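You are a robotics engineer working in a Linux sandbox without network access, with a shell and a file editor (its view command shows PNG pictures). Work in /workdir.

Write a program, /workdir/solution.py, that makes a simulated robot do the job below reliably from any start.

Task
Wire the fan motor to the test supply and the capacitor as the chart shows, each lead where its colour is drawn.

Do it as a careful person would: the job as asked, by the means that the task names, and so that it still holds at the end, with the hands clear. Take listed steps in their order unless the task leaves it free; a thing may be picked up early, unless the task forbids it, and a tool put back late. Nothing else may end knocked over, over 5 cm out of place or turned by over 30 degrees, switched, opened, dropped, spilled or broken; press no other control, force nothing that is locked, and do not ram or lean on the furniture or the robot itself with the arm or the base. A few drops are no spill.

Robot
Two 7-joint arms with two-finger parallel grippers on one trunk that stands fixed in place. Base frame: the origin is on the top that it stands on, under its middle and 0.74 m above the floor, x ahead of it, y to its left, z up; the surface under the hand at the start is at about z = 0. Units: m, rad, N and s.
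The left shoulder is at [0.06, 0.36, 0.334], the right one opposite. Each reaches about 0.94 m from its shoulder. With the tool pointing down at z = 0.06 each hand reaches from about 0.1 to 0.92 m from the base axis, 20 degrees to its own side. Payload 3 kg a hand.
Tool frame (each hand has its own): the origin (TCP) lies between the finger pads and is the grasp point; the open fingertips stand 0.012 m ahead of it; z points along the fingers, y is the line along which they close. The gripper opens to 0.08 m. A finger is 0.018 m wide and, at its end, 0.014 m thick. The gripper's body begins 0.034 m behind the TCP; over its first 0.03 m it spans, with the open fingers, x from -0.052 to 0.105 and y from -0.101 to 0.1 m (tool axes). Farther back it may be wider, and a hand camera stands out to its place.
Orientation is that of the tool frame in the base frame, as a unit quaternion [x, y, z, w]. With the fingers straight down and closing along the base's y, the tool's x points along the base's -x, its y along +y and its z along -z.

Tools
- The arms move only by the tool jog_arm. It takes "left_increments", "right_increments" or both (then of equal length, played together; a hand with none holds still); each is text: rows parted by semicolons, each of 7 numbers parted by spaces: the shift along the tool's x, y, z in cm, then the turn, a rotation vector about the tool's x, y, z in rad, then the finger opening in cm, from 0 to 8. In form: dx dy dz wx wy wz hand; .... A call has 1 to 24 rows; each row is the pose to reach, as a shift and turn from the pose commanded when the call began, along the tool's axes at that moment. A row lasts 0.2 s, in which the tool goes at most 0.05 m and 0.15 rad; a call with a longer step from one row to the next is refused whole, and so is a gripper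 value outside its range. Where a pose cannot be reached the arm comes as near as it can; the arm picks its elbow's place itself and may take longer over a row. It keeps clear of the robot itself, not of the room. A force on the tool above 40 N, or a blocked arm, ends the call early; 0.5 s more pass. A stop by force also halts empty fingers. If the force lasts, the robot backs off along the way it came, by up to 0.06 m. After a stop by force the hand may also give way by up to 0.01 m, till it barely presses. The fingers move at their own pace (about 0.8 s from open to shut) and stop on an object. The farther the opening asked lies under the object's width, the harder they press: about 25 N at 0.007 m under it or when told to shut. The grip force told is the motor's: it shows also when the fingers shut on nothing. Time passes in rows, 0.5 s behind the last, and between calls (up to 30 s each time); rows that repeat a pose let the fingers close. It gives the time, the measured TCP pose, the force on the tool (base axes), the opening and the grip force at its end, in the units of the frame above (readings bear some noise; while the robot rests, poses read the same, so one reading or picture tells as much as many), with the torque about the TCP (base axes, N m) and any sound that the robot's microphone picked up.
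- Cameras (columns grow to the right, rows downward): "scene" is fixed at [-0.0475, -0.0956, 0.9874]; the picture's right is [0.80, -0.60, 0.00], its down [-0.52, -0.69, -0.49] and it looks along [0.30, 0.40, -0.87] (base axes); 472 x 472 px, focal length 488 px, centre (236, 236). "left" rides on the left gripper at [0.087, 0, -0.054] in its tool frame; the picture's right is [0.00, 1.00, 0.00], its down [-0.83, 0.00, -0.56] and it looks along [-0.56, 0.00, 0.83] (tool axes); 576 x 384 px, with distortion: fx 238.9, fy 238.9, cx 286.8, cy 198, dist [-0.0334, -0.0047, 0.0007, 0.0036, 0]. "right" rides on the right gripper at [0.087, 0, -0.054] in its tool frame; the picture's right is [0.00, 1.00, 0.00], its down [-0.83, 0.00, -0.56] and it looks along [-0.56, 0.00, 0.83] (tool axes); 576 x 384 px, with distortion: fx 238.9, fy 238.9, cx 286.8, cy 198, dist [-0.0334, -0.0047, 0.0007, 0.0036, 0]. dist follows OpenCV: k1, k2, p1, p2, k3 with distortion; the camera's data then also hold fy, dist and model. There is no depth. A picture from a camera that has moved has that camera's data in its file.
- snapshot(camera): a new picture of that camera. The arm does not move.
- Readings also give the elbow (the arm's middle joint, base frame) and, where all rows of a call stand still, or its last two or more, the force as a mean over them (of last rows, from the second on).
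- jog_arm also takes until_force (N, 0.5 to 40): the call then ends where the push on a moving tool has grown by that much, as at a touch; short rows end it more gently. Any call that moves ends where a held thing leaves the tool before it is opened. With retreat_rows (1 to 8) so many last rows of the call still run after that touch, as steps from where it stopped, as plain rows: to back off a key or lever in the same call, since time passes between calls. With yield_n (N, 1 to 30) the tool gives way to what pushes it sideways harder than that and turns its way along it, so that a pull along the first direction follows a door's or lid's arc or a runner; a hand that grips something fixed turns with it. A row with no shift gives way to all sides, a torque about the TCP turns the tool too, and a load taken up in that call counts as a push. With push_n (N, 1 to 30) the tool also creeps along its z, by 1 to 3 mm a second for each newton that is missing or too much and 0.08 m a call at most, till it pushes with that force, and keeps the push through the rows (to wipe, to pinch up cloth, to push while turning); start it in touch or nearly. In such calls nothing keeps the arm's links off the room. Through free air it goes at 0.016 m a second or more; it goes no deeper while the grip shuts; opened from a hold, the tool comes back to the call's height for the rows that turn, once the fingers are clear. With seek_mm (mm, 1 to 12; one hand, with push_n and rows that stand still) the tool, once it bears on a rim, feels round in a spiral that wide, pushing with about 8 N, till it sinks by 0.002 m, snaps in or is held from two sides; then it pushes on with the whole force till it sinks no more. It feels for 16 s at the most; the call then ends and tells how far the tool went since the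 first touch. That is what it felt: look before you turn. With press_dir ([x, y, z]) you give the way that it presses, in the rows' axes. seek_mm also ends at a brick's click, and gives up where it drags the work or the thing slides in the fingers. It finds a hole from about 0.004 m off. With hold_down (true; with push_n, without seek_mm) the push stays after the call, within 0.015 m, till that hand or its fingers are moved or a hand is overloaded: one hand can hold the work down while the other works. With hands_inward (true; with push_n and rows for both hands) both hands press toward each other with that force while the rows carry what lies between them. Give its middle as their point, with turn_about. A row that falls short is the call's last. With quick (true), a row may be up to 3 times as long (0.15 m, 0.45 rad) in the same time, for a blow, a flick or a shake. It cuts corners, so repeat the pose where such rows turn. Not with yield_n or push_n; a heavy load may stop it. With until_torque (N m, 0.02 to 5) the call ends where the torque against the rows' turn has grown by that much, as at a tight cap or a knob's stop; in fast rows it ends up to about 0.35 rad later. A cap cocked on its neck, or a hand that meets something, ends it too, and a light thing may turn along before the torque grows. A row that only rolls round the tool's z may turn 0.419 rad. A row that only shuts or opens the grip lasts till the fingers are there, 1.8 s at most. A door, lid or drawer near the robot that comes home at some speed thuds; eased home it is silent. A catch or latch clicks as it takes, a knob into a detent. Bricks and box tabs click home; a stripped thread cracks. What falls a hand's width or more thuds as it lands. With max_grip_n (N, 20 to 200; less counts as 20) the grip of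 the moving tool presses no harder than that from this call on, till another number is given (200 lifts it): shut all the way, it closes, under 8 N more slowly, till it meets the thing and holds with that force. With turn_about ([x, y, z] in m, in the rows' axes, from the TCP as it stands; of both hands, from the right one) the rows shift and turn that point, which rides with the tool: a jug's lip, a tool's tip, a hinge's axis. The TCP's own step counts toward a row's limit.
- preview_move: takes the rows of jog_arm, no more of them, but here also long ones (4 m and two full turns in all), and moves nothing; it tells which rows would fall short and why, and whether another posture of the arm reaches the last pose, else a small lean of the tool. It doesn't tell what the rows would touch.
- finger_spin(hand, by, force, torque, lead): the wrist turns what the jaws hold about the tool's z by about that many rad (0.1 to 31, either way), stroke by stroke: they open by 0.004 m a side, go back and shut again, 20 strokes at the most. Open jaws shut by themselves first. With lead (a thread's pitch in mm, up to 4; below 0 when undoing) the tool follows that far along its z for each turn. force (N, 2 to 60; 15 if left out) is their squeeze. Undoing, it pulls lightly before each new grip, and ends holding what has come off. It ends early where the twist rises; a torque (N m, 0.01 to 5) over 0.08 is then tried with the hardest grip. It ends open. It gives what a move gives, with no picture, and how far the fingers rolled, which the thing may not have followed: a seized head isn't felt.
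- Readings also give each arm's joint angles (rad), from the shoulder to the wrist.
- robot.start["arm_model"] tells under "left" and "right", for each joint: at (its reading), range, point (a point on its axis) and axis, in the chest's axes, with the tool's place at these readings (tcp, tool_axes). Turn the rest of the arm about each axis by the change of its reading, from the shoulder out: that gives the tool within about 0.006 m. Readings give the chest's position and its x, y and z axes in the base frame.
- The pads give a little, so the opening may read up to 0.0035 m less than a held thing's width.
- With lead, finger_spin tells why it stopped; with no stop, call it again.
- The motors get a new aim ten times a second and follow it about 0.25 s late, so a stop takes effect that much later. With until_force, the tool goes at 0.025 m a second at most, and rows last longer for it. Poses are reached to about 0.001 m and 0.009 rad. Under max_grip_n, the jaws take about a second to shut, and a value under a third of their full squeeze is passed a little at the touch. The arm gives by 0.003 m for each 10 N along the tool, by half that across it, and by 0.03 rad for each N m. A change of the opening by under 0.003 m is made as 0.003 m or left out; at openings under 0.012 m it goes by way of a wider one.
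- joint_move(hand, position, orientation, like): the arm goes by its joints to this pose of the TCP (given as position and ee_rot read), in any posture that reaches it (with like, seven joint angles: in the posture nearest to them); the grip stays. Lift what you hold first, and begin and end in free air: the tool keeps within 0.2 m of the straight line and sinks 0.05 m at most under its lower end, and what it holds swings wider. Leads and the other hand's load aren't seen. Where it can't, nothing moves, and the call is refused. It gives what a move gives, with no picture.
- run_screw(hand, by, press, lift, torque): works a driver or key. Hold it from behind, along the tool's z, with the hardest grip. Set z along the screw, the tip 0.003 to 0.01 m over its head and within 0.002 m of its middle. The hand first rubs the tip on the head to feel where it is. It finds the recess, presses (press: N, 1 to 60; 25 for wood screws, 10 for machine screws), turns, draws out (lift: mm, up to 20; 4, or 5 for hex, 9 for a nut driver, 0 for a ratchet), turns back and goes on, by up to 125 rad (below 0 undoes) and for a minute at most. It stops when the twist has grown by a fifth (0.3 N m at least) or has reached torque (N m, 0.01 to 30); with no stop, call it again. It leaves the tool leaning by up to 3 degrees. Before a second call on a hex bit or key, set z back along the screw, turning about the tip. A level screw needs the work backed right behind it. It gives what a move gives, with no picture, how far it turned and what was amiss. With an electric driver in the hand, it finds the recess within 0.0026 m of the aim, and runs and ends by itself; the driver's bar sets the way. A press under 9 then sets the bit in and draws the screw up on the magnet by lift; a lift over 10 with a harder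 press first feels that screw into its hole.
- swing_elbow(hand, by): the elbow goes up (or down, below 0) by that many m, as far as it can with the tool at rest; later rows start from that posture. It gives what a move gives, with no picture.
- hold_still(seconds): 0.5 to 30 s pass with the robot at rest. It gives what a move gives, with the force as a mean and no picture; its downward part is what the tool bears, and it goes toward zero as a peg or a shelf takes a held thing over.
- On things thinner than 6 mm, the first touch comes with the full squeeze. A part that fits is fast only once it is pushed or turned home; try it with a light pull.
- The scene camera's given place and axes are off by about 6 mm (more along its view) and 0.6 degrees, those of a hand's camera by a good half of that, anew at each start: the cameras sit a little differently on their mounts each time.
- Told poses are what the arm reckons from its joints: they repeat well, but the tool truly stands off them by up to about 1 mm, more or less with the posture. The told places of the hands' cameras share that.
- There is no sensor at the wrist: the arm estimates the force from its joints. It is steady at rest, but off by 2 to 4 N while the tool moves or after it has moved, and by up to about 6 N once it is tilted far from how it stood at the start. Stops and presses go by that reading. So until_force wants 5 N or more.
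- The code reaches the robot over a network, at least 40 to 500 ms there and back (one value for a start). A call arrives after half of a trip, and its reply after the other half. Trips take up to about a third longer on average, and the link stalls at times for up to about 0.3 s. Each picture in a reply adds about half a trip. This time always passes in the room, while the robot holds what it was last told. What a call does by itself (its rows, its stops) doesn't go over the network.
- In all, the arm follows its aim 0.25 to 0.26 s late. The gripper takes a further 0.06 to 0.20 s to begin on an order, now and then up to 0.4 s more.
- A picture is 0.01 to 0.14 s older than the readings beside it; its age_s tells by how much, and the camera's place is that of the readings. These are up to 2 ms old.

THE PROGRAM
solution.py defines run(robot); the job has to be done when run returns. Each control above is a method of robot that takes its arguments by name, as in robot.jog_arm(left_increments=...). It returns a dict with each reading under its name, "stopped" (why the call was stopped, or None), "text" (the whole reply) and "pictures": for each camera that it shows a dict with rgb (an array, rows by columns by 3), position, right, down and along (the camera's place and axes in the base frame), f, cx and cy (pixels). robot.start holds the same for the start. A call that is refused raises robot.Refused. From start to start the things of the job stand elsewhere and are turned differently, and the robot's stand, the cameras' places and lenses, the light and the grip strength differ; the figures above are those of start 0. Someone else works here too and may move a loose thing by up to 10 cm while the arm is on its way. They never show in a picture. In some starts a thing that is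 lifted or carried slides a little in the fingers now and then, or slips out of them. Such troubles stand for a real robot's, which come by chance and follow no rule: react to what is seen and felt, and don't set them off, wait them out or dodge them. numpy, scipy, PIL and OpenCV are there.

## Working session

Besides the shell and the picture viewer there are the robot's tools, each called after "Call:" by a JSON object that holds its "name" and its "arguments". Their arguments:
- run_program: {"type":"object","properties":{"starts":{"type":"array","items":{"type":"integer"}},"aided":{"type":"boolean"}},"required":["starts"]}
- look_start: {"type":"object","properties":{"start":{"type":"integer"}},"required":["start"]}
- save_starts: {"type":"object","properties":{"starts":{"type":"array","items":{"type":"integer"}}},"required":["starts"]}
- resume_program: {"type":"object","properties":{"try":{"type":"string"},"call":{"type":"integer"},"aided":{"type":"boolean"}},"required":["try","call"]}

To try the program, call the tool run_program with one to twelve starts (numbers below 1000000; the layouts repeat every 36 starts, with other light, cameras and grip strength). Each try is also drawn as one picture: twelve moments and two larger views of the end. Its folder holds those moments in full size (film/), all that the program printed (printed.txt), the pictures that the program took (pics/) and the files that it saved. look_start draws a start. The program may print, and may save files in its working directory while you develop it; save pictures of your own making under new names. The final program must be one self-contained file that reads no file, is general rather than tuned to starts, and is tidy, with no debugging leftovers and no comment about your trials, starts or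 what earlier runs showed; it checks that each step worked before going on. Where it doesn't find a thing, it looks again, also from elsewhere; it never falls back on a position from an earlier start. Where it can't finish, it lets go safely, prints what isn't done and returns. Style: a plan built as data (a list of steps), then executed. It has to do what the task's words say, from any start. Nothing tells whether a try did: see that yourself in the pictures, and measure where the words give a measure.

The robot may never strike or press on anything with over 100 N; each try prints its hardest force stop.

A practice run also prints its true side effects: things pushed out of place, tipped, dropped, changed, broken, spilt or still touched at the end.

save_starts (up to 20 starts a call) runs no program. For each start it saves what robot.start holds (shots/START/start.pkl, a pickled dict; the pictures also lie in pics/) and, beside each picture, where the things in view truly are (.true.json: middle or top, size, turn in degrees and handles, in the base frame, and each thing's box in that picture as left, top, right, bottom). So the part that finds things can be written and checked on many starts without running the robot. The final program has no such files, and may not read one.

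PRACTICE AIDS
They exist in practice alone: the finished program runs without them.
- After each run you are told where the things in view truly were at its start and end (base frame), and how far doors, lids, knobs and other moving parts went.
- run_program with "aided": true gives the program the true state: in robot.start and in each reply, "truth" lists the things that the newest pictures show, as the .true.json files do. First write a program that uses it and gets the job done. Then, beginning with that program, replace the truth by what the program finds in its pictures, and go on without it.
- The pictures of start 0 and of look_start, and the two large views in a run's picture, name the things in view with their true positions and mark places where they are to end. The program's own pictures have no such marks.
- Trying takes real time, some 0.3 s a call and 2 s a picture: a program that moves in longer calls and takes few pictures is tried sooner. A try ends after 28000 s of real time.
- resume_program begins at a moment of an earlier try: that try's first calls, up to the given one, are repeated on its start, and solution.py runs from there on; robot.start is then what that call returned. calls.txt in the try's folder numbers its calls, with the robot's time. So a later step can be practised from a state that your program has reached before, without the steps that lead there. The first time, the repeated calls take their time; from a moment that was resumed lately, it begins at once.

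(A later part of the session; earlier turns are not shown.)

Call:
{"name": "run_program", "arguments": {"starts": [444,445,446,447,448,449,450,451,452,453,454,455]}}

```text
start 444: the program ran to its end; ended at 1007 s after 348 calls; force stops 0; side effects: none; picture: runs/076_start444/film.png
truly, at the start (base frame, m): black patch lead middle [0.079, 0.873, 0.003]; black plug middle [0.112, 0.764, 0.007], turned -149.0 degrees; red patch lead middle [0.405, 0.846, 0.003]; red plug middle [0.326, 0.764, 0.007], turned 150.0 degrees; red plug middle [0.371, 0.738, 0.007], turned 149.0 degrees; yellow patch lead middle [0.131, 0.097, 0.003]; yellow plug middle [0.166, 0.206, 0.007], turned -31.0 degrees; yellow plug middle [0.211, 0.179, 0.007], turned -31.0 degrees; blue patch lead middle [0.418, -0.016, 0.003]; blue plug middle [0.369, 0.087, 0.007], turned 12.0 degrees; blue plug middle [0.42, 0.098, 0.007], turned 12.0 degrees
truly, at the end (base frame, m): black patch lead middle [0.142, 0.583, 0.019]; black plug middle [0.248, 0.55, 0.042], turned -90.0 degrees; black plug middle [0.248, 0.625, 0.042], turned -90.0 degrees; red patch lead middle [0.145, 0.585, 0.022]; red plug middle [0.248, 0.51, 0.042], turned -90.0 degrees; red plug middle [0.248, 0.665, 0.042], turned -89.0 degrees; yellow patch lead middle [0.223, 0.357, 0.027]; yellow plug middle [0.248, 0.245, 0.042], turned -90.0 degrees; yellow plug middle [0.248, 0.47, 0.042], turned -90.0 degrees; blue patch lead middle [0.218, 0.316, 0.023]; blue plug middle [0.248, 0.205, 0.042], turned -90.0 degrees; blue plug middle [0.248, 0.43, 0.042], turned -90.0 degrees
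the left arm was stopped: stopped (left hand): the arm was blocked (arm near the robot's body); the commanded pose is now the measured one
All four leads are plugged in as the chart shows.

start 445: the program ran to its end; ended at 1042 s after 359 calls; force stops 0; side effects: none; picture: runs/076_start445/film.png
truly, at the start (base frame, m): red patch lead middle [0.47, 0.767, 0.003]; red plug middle [0.407, 0.673, 0.007], turned 160.0 degrees; yellow patch lead middle [0.211, 0.138, 0.003]; blue patch lead middle [0.338, -0.029, 0.003]; blue plug middle [0.298, 0.077, 0.007], turned 8.0 degrees; blue plug middle [0.349, 0.084, 0.007], turned 8.0 degrees
truly, at the end (base frame, m): black patch lead middle [0.142, 0.583, 0.019]; black plug middle [0.248, 0.55, 0.042], turned -90.0 degrees; black plug middle [0.248, 0.625, 0.042], turned -90.0 degrees; red patch lead middle [0.145, 0.585, 0.023]; red plug middle [0.248, 0.51, 0.042], turned -90.0 degrees; red plug middle [0.248, 0.665, 0.042], turned -90.0 degrees; yellow patch lead middle [0.223, 0.356, 0.027]; yellow plug middle [0.248, 0.245, 0.042], turned -90.0 degrees; yellow plug middle [0.248, 0.47, 0.042], turned -90.0 degrees; blue patch lead middle [0.217, 0.317, 0.019]; blue plug middle [0.248, 0.205, 0.042], turned -89.0 degrees; blue plug middle [0.248, 0.43, 0.042], turned -90.0 degrees
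All four leads are plugged in as the chart shows.

start 446: the program ran to its end; ended at 955 s after 334 calls; force stops 0; side effects: none; picture: runs/076_start446/film.png
truly, at the start (base frame, m): black patch lead middle [0.22, 0.863, 0.003]; black plug middle [0.146, 0.776, 0.007], turned 153.0 degrees; black plug middle [0.192, 0.753, 0.007], turned 153.0 degrees; red patch lead middle [0.313, 0.893, 0.003]; red plug middle [0.327, 0.78, 0.007], turned -160.0 degrees; red plug middle [0.376, 0.798, 0.007], turned -160.0 degrees; yellow patch lead middle [0.101, 0.096, 0.003]; yellow plug middle [0.056, 0.201, 0.007], turned 10.0 degrees; yellow plug middle [0.107, 0.21, 0.007], turned 10.0 degrees; blue patch lead middle [0.317, -0.042, 0.003]; blue plug middle [0.319, 0.072, 0.007], turned -14.0 degrees; blue plug middle [0.369, 0.059, 0.007], turned -14.0 degrees
truly, at the end (base frame, m): black patch lead middle [0.141, 0.587, 0.019]; black plug middle [0.248, 0.55, 0.042], turned -90.0 degrees; black plug middle [0.248, 0.625, 0.042], turned -90.0 degrees; red patch lead middle [0.145, 0.585, 0.022]; red plug middle [0.248, 0.51, 0.042], turned -90.0 degrees; red plug middle [0.248, 0.665, 0.042], turned -90.0 degrees; yellow patch lead middle [0.223, 0.357, 0.025]; yellow plug middle [0.248, 0.245, 0.042], turned -90.0 degrees; yellow plug middle [0.248, 0.47, 0.042], turned -90.0 degrees; blue patch lead middle [0.217, 0.318, 0.02]; blue plug middle [0.248, 0.205, 0.042], turned -90.0 degrees; blue plug middle [0.248, 0.43, 0.042], turned -90.0 degrees
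All four leads are plugged in as the chart shows.

start 447: the program ran to its end; ended at 1059 s after 331 calls; force stops 0; side effects: none; picture: runs/076_start447/film.png
truly, at the start (base frame, m): black patch lead middle [0.098, 0.857, 0.003]; black plug middle [0.073, 0.746, 0.007], turned -179.0 degrees; black plug middle [0.125, 0.746, 0.007], turned -180.0 degrees; red patch lead middle [0.292, 0.845, 0.003]; red plug middle [0.282, 0.732, 0.007], turned -172.0 degrees; red plug middle [0.333, 0.739, 0.007], turned -172.0 degrees; yellow patch lead middle [0.131, -0.028, 0.003]; yellow plug middle [0.17, 0.079, 0.007], turned -33.0 degrees; yellow plug middle [0.214, 0.051, 0.007], turned -33.0 degrees; blue patch lead middle [0.42, 0.027, 0.003]; blue plug middle [0.343, 0.11, 0.007], turned 30.0 degrees; blue plug middle [0.388, 0.136, 0.007], turned 30.0 degrees
truly, at the end (base frame, m): black patch lead middle [0.142, 0.583, 0.019]; black plug middle [0.248, 0.55, 0.042], turned -90.0 degrees; black plug middle [0.248, 0.625, 0.042], turned -90.0 degrees; red patch lead middle [0.145, 0.584, 0.023]; red plug middle [0.248, 0.51, 0.042], turned -90.0 degrees; red plug middle [0.248, 0.665, 0.042], turned -90.0 degrees; yellow patch lead middle [0.223, 0.357, 0.025]; yellow plug middle [0.248, 0.245, 0.042], turned -90.0 degrees; yellow plug middle [0.248, 0.47, 0.042], turned -90.0 degrees; blue patch lead middle [0.219, 0.317, 0.021]; blue plug middle [0.248, 0.205, 0.042], turned -90.0 degrees; blue plug middle [0.248, 0.43, 0.042], turned -90.0 degrees
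the fingers did not get down to the blue lead
the fingers did not get down to the blue lead
All four leads are plugged in as the chart shows.

start 448: the program ran to its end; ended at 1273 s after 399 calls; force stops 0; side effects: none; picture: runs/076_start448/film.png
truly, at the start (base frame, m): black patch lead middle [0.086, 0.771, 0.003]; black plug middle [0.091, 0.657, 0.007], turned -164.0 degrees; black plug middle [0.141, 0.671, 0.007], turned -164.0 degrees; red patch lead middle [0.162, 0.825, 0.003]; red plug middle [0.193, 0.715, 0.007], turned -151.0 degrees; red plug middle [0.239, 0.74, 0.007], turned -151.0 degrees; yellow patch lead middle [0.148, 0.112, 0.003]; yellow plug middle [0.065, 0.192, 0.007], turned 26.0 degrees; yellow plug middle [0.112, 0.215, 0.007], turned 26.0 degrees; blue patch lead middle [0.232, 0.051, 0.003]; blue plug middle [0.159, 0.139, 0.007], turned 27.0 degrees; blue plug middle [0.205, 0.162, 0.007], turned 27.0 degrees
truly, at the end (base frame, m): black patch lead middle [0.141, 0.584, 0.019]; black plug middle [0.248, 0.55, 0.042], turned -90.0 degrees; black plug middle [0.248, 0.625, 0.042], turned -90.0 degrees; red patch lead middle [0.145, 0.584, 0.022]; red plug middle [0.248, 0.51, 0.042], turned -90.0 degrees; red plug middle [0.248, 0.665, 0.042], turned -90.0 degrees; yellow patch lead middle [0.226, 0.355, 0.024]; yellow plug middle [0.248, 0.245, 0.042], turned -90.0 degrees; yellow plug middle [0.248, 0.47, 0.042], turned -90.0 degrees; blue patch lead middle [0.162, 0.309, 0.025]; blue plug middle [0.248, 0.205, 0.042], turned 89.0 degrees; blue plug middle [0.248, 0.43, 0.042], turned -90.0 degrees
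the left arm was stopped: stopped (left hand): the arm was blocked (arm near the robot's body); the commanded pose is now the measured one
All four leads are plugged in as the chart shows.

start 449: the program ran to its end; ended at 962 s after 363 calls; force stops 2, the hardest at 76 N; side effects: none; picture: runs/076_start449/film.png
truly, at the start (base frame, m): black patch lead middle [0.225, 0.859, 0.003]; black plug middle [0.169, 0.759, 0.007], turned 164.0 degrees; black plug middle [0.219, 0.745, 0.007], turned 164.0 degrees; red patch lead middle [0.311, 0.869, 0.003]; red plug middle [0.297, 0.756, 0.007], turned -174.0 degrees; red plug middle [0.348, 0.761, 0.007], turned -174.0 degrees; blue patch lead middle [0.475, 0.049, 0.003]; blue plug middle [0.394, 0.129, 0.007], turned 32.0 degrees; blue plug middle [0.438, 0.157, 0.007], turned 32.0 degrees
truly, at the end (base frame, m): black patch lead middle [0.141, 0.585, 0.019]; black plug middle [0.248, 0.55, 0.042], turned -90.0 degrees; black plug middle [0.248, 0.625, 0.042], turned -90.0 degrees; red patch lead middle [0.145, 0.585, 0.022]; red plug middle [0.248, 0.51, 0.042], turned -90.0 degrees; red plug middle [0.248, 0.665, 0.042], turned -90.0 degrees; yellow patch lead middle [0.223, 0.356, 0.025]; yellow plug middle [0.248, 0.245, 0.042], turned -90.0 degrees; yellow plug middle [0.248, 0.47, 0.042], turned -90.0 degrees; blue patch lead middle [0.216, 0.318, 0.02]; blue plug middle [0.248, 0.205, 0.042], turned -90.0 degrees; blue plug middle [0.248, 0.43, 0.042], turned -90.0 degrees
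All four leads are plugged in as the chart shows.

start 450: the program ran to its end; ended at 948 s after 324 calls; force stops 0; side effects: none; picture: runs/076_start450/film.png
truly, at the start (base frame, m): black patch lead middle [0.105, 0.861, 0.003]; black plug middle [0.173, 0.77, 0.007], turned -156.0 degrees; red patch lead middle [0.324, 0.885, 0.003]; red plug middle [0.328, 0.772, 0.007], turned -164.0 degrees; red plug middle [0.379, 0.786, 0.007], turned -164.0 degrees; yellow patch lead middle [0.155, 0.007, 0.003]; yellow plug middle [0.165, 0.12, 0.007], turned -18.0 degrees; yellow plug middle [0.214, 0.104, 0.007], turned -18.0 degrees; blue patch lead middle [0.393, -0.013, 0.003]; blue plug middle [0.341, 0.089, 0.007], turned 14.0 degrees; blue plug middle [0.392, 0.101, 0.007], turned 14.0 degrees
truly, at the end (base frame, m): black patch lead middle [0.142, 0.584, 0.019]; black plug middle [0.248, 0.55, 0.042], turned -90.0 degrees; black plug middle [0.248, 0.625, 0.042], turned -90.0 degrees; red patch lead middle [0.145, 0.584, 0.022]; red plug middle [0.248, 0.51, 0.042], turned -90.0 degrees; red plug middle [0.248, 0.665, 0.042], turned -90.0 degrees; yellow patch lead middle [0.222, 0.357, 0.024]; yellow plug middle [0.248, 0.245, 0.042], turned -90.0 degrees; yellow plug middle [0.248, 0.47, 0.042], turned -90.0 degrees; blue patch lead middle [0.217, 0.318, 0.019]; blue plug middle [0.248, 0.205, 0.042], turned -90.0 degrees; blue plug middle [0.248, 0.43, 0.042], turned -90.0 degrees
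All four leads are plugged in as the chart shows.

start 451: the program ran to its end; ended at 970 s after 308 calls; force stops 0; side effects: none; picture: runs/076_start451/film.png
truly, at the start (base frame, m): black patch lead middle [0.202, 0.9, 0.003]; black plug middle [0.175, 0.79, 0.007], turned 180.0 degrees; black plug middle [0.227, 0.789, 0.007], turned 180.0 degrees; red patch lead middle [0.318, 0.888, 0.003]; red plug middle [0.288, 0.778, 0.007], turned 178.0 degrees; red plug middle [0.339, 0.776, 0.007], turned 178.0 degrees; yellow patch lead middle [0.119, 0.148, 0.003]; yellow plug middle [0.159, 0.254, 0.007], turned -34.0 degrees; yellow plug middle [0.202, 0.226, 0.007], turned -34.0 degrees; blue patch lead middle [0.385, -0.011, 0.003]; blue plug middle [0.366, 0.102, 0.007], turned -4.0 degrees; blue plug middle [0.418, 0.098, 0.007], turned -4.0 degrees
truly, at the end (base frame, m): black patch lead middle [0.142, 0.584, 0.019]; black plug middle [0.248, 0.55, 0.042], turned -90.0 degrees; black plug middle [0.248, 0.625, 0.042], turned -90.0 degrees; red patch lead middle [0.145, 0.585, 0.022]; red plug middle [0.248, 0.51, 0.042], turned -90.0 degrees; red plug middle [0.248, 0.665, 0.042], turned -90.0 degrees; yellow patch lead middle [0.221, 0.358, 0.024]; yellow plug middle [0.248, 0.245, 0.042], turned -90.0 degrees; yellow plug middle [0.248, 0.47, 0.042], turned -90.0 degrees; blue patch lead middle [0.218, 0.317, 0.02]; blue plug middle [0.248, 0.205, 0.042], turned -90.0 degrees; blue plug middle [0.248, 0.43, 0.042], turned -90.0 degrees
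All four leads are plugged in as the chart shows.

start 452: the program ran to its end; ended at 1043 s after 329 calls; force stops 0; side effects: none; picture: runs/076_start452/film.png
truly, at the start (base frame, m): black patch lead middle [0.137, 0.809, 0.003]; black plug middle [0.152, 0.696, 0.007], turned -159.0 degrees; black plug middle [0.201, 0.715, 0.007], turned -159.0 degrees; red patch lead middle [0.433, 0.878, 0.003]; red plug middle [0.348, 0.801, 0.007], turned 145.0 degrees; red plug middle [0.391, 0.772, 0.007], turned 145.0 degrees; blue patch lead middle [0.385, -0.015, 0.003]; blue plug middle [0.35, 0.093, 0.007], turned 5.0 degrees; blue plug middle [0.402, 0.097, 0.007], turned 5.0 degrees
truly, at the end (base frame, m): black patch lead middle [0.142, 0.584, 0.019]; black plug middle [0.248, 0.55, 0.042], turned -90.0 degrees; black plug middle [0.248, 0.625, 0.042], turned -90.0 degrees; red patch lead middle [0.145, 0.585, 0.022]; red plug middle [0.248, 0.51, 0.042], turned -90.0 degrees; red plug middle [0.248, 0.665, 0.042], turned -90.0 degrees; yellow patch lead middle [0.222, 0.356, 0.025]; yellow plug middle [0.248, 0.245, 0.042], turned -90.0 degrees; yellow plug middle [0.248, 0.47, 0.042], turned -90.0 degrees; blue patch lead middle [0.218, 0.318, 0.019]; blue plug middle [0.248, 0.205, 0.042], turned -90.0 degrees; blue plug middle [0.248, 0.43, 0.042], turned -90.0 degrees
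All four leads are plugged in as the chart shows.

start 453: the program ran to its end; ended at 1245 s after 395 calls; force stops 0; side effects: rt yellow lead is still touched; picture: runs/076_start453/film.png
truly, at the start (base frame, m): black patch lead middle [0.101, 0.857, 0.003]; black plug middle [0.105, 0.743, 0.007], turned -165.0 degrees; black plug middle [0.155, 0.757, 0.007], turned -165.0 degrees; red patch lead middle [0.251, 0.852, 0.003]; red plug middle [0.218, 0.743, 0.007], turned 176.0 degrees; red plug middle [0.269, 0.739, 0.007], turned 176.0 degrees; yellow patch lead middle [0.157, 0.087, 0.003]; yellow plug middle [0.081, 0.171, 0.007], turned 29.0 degrees; yellow plug middle [0.126, 0.196, 0.007], turned 29.0 degrees; blue patch lead middle [0.387, -0.018, 0.003]; blue plug middle [0.367, 0.094, 0.007], turned -3.0 degrees; blue plug middle [0.419, 0.091, 0.007], turned -3.0 degrees
truly, at the end (base frame, m): black patch lead middle [0.141, 0.584, 0.019]; black plug middle [0.248, 0.55, 0.042], turned -90.0 degrees; black plug middle [0.248, 0.625, 0.042], turned -90.0 degrees; red patch lead middle [0.145, 0.584, 0.022]; red plug middle [0.248, 0.51, 0.042], turned -90.0 degrees; red plug middle [0.248, 0.665, 0.042], turned -89.0 degrees; yellow patch lead middle [0.174, 0.359, 0.067]; yellow plug middle [0.248, 0.245, 0.042], turned -90.0 degrees; yellow plug middle [0.248, 0.47, 0.042], turned 90.0 degrees; blue patch lead middle [0.175, 0.315, 0.064]; blue plug middle [0.248, 0.205, 0.042], turned 92.0 degrees; blue plug middle [0.248, 0.43, 0.042], turned -90.0 degrees
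the left arm was stopped: stopped (left hand): the arm was blocked (arm near the robot's body); the commanded pose is now the measured one
All four leads are plugged in as the chart shows.

start 454: the program ran to its end; ended at 1025 s after 359 calls; force stops 0; side effects: none; picture: runs/076_start454/film.png
truly, at the start (base frame, m): black patch lead middle [0.026, 0.807, 0.003]; black plug middle [0.058, 0.698, 0.007], turned -150.0 degrees; black plug middle [0.103, 0.724, 0.007], turned -150.0 degrees; red patch lead middle [0.208, 0.847, 0.003]; red plug middle [0.178, 0.737, 0.007], turned 178.0 degrees; red plug middle [0.23, 0.736, 0.007], turned 178.0 degrees; yellow patch lead middle [0.184, 0.046, 0.003]; yellow plug middle [0.113, 0.135, 0.007], turned 25.0 degrees; yellow plug middle [0.16, 0.158, 0.007], turned 25.0 degrees; blue patch lead middle [0.425, 0.005, 0.003]; blue plug middle [0.406, 0.117, 0.007], turned -4.0 degrees; blue plug middle [0.458, 0.114, 0.007], turned -4.0 degrees
truly, at the end (base frame, m): black patch lead middle [0.142, 0.583, 0.019]; black plug middle [0.248, 0.55, 0.042], turned -90.0 degrees; black plug middle [0.248, 0.625, 0.042], turned -90.0 degrees; red patch lead middle [0.145, 0.584, 0.022]; red plug middle [0.248, 0.51, 0.042], turned -90.0 degrees; red plug middle [0.248, 0.665, 0.042], turned -90.0 degrees; yellow patch lead middle [0.222, 0.357, 0.024]; yellow plug middle [0.248, 0.245, 0.042], turned -90.0 degrees; yellow plug middle [0.248, 0.47, 0.042], turned -90.0 degrees; blue patch lead middle [0.217, 0.317, 0.02]; blue plug middle [0.248, 0.205, 0.042], turned -90.0 degrees; blue plug middle [0.248, 0.43, 0.042], turned -90.0 degrees
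All four leads are plugged in as the chart shows.

start 455: the program ran to its end; ended at 1014 s after 345 calls; force stops 0; side effects: none; picture: runs/076_start455/film.png
truly, at the start (base frame, m): black patch lead middle [0.131, 0.864, 0.003]; black plug middle [0.125, 0.75, 0.007], turned -170.0 degrees; black plug middle [0.176, 0.759, 0.007], turned -170.0 degrees; red patch lead middle [0.397, 0.89, 0.003]; red plug middle [0.314, 0.812, 0.007], turned 146.0 degrees; red plug middle [0.357, 0.783, 0.007], turned 146.0 degrees; yellow patch lead middle [0.111, -0.01, 0.003]; yellow plug middle [0.148, 0.098, 0.007], turned -32.0 degrees; yellow plug middle [0.192, 0.071, 0.007], turned -32.0 degrees; blue patch lead middle [0.269, 0.028, 0.003]; blue plug middle [0.259, 0.141, 0.007], turned -8.0 degrees; blue plug middle [0.311, 0.134, 0.007], turned -8.0 degrees
truly, at the end (base frame, m): black patch lead middle [0.142, 0.584, 0.019]; black plug middle [0.248, 0.55, 0.042], turned -90.0 degrees; black plug middle [0.248, 0.625, 0.042], turned -90.0 degrees; red patch lead middle [0.145, 0.585, 0.023]; red plug middle [0.248, 0.51, 0.042], turned -90.0 degrees; red plug middle [0.248, 0.665, 0.042], turned -90.0 degrees; yellow patch lead middle [0.222, 0.357, 0.024]; yellow plug middle [0.248, 0.245, 0.042], turned -90.0 degrees; yellow plug middle [0.248, 0.47, 0.042], turned -90.0 degrees; blue patch lead middle [0.217, 0.318, 0.02]; blue plug middle [0.248, 0.205, 0.042], turned -90.0 degrees; blue plug middle [0.248, 0.43, 0.042], turned -90.0 degrees
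All four leads are plugged in as the chart shows.
```

```bash
cd /workdir && cmp solution.py bak/solution_074_final.py && echo "same as tested"
echo "--- 449"; ls runs/076_start449; grep -n -i -e "stop" runs/076_start449/calls.txt | cut -c1-260 | head -20
echo "--- 453"; ls runs/076_start453/pics | grep png | tail -8; ls runs/076_start453/film | tail -4
echo "--- tidy"; grep -n -E "^\s*(import|from) " solution.py
grep -n -i -E "open\(|pickle|imwrite|imread|np\.(load|save)|truth|debug|TODO|trial|start [0-9]|layout|earlier run" solution.py
awk 'length>120' solution.py | wc -l; python -m py_compile solution.py && echo compiles; grep -n "print(" solution.py
```

```text
same as tested
--- 449
calls.txt
film
film.png
pics
printed.txt
solution.py
--- 453
339_left.png
356_left.png
358_left.png
363_left.png
408_left.png
413_left.png
429_left.png
441_left.png
08_660s.png
09_815s.png
10_1127s.png
11_1245s.png
--- tidy
6:from collections import namedtuple
7:from contextlib import contextmanager, suppress
8:from functools import partial
9:from itertools import islice, product
11:import cv2
12:import numpy as np
13:from scipy import ndimage
14:from scipy.linalg import block_diag
15:from scipy.optimize import least_squares
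16:from scipy.sparse.csgraph import dijkstra
17:from scipy.spatial.transform import Rotation
0
compiles
1107:                print(why)
1917:            print(f"no hand can get at {socket}")
1934:                print(why)
1967:        print(why)
1970:    print("Not wired: " + ", ".join(missing) if missing else "All four leads are plugged in as the chart shows.")
```

View /workdir/runs/076_start453/film.png

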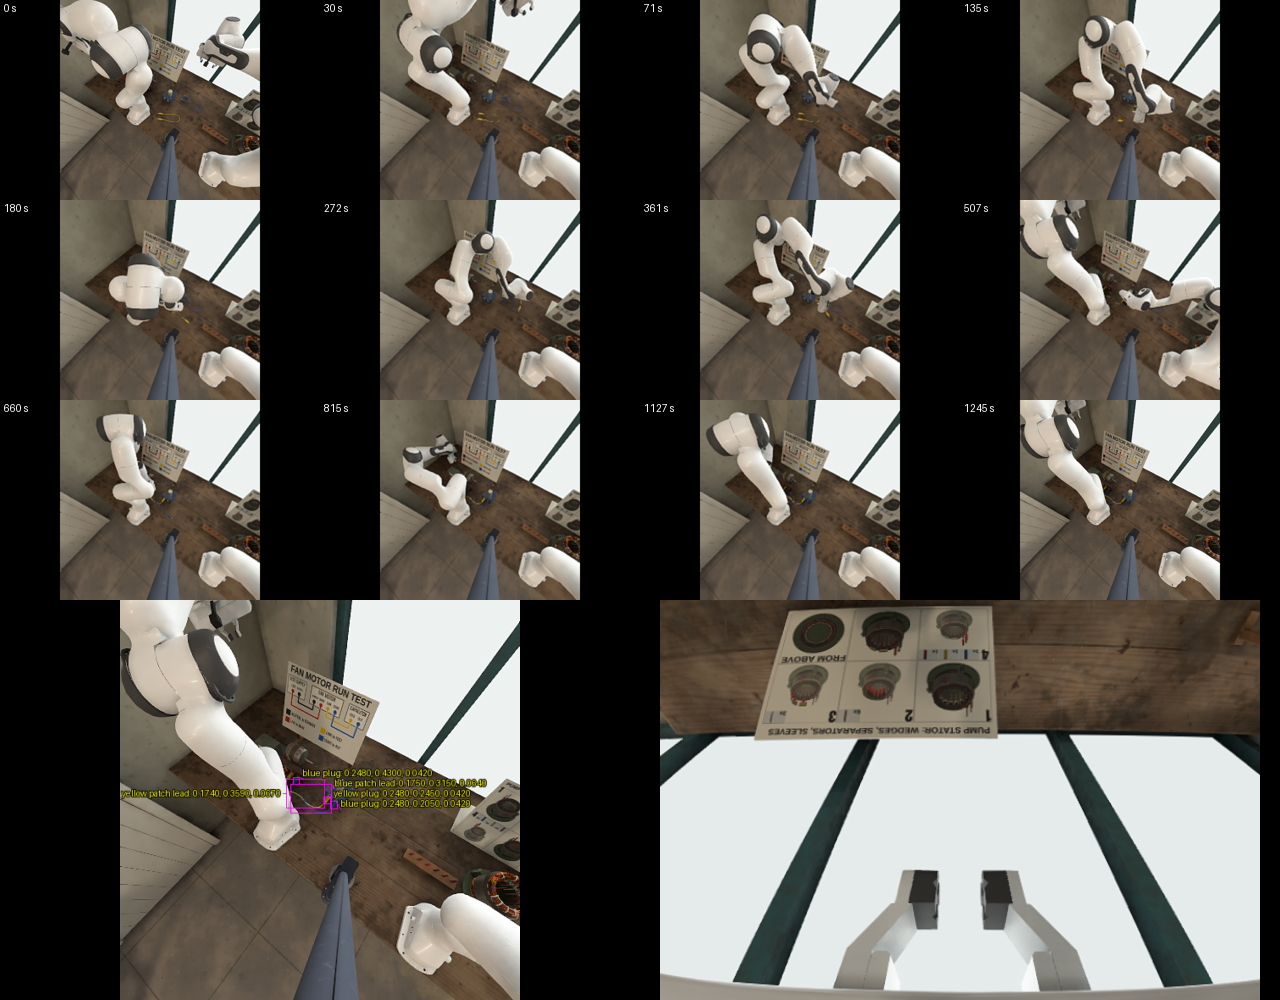

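```bash
cd /workdir && cat runs/076_start449/printed.txt; head -5 runs/076_start449/calls.txt | cut -c1-200; grep -n -i -E "force|blocked| N" runs/076_start449/calls.txt | cut -c1-200 | head
```

```text
All four leads are plugged in as the chart shows.
1 1.2 s jog_arm
2 2.4 s jog_arm
3 5.1 s joint_move
4 7.3 s joint_move
5 7.5 s snapshot
```

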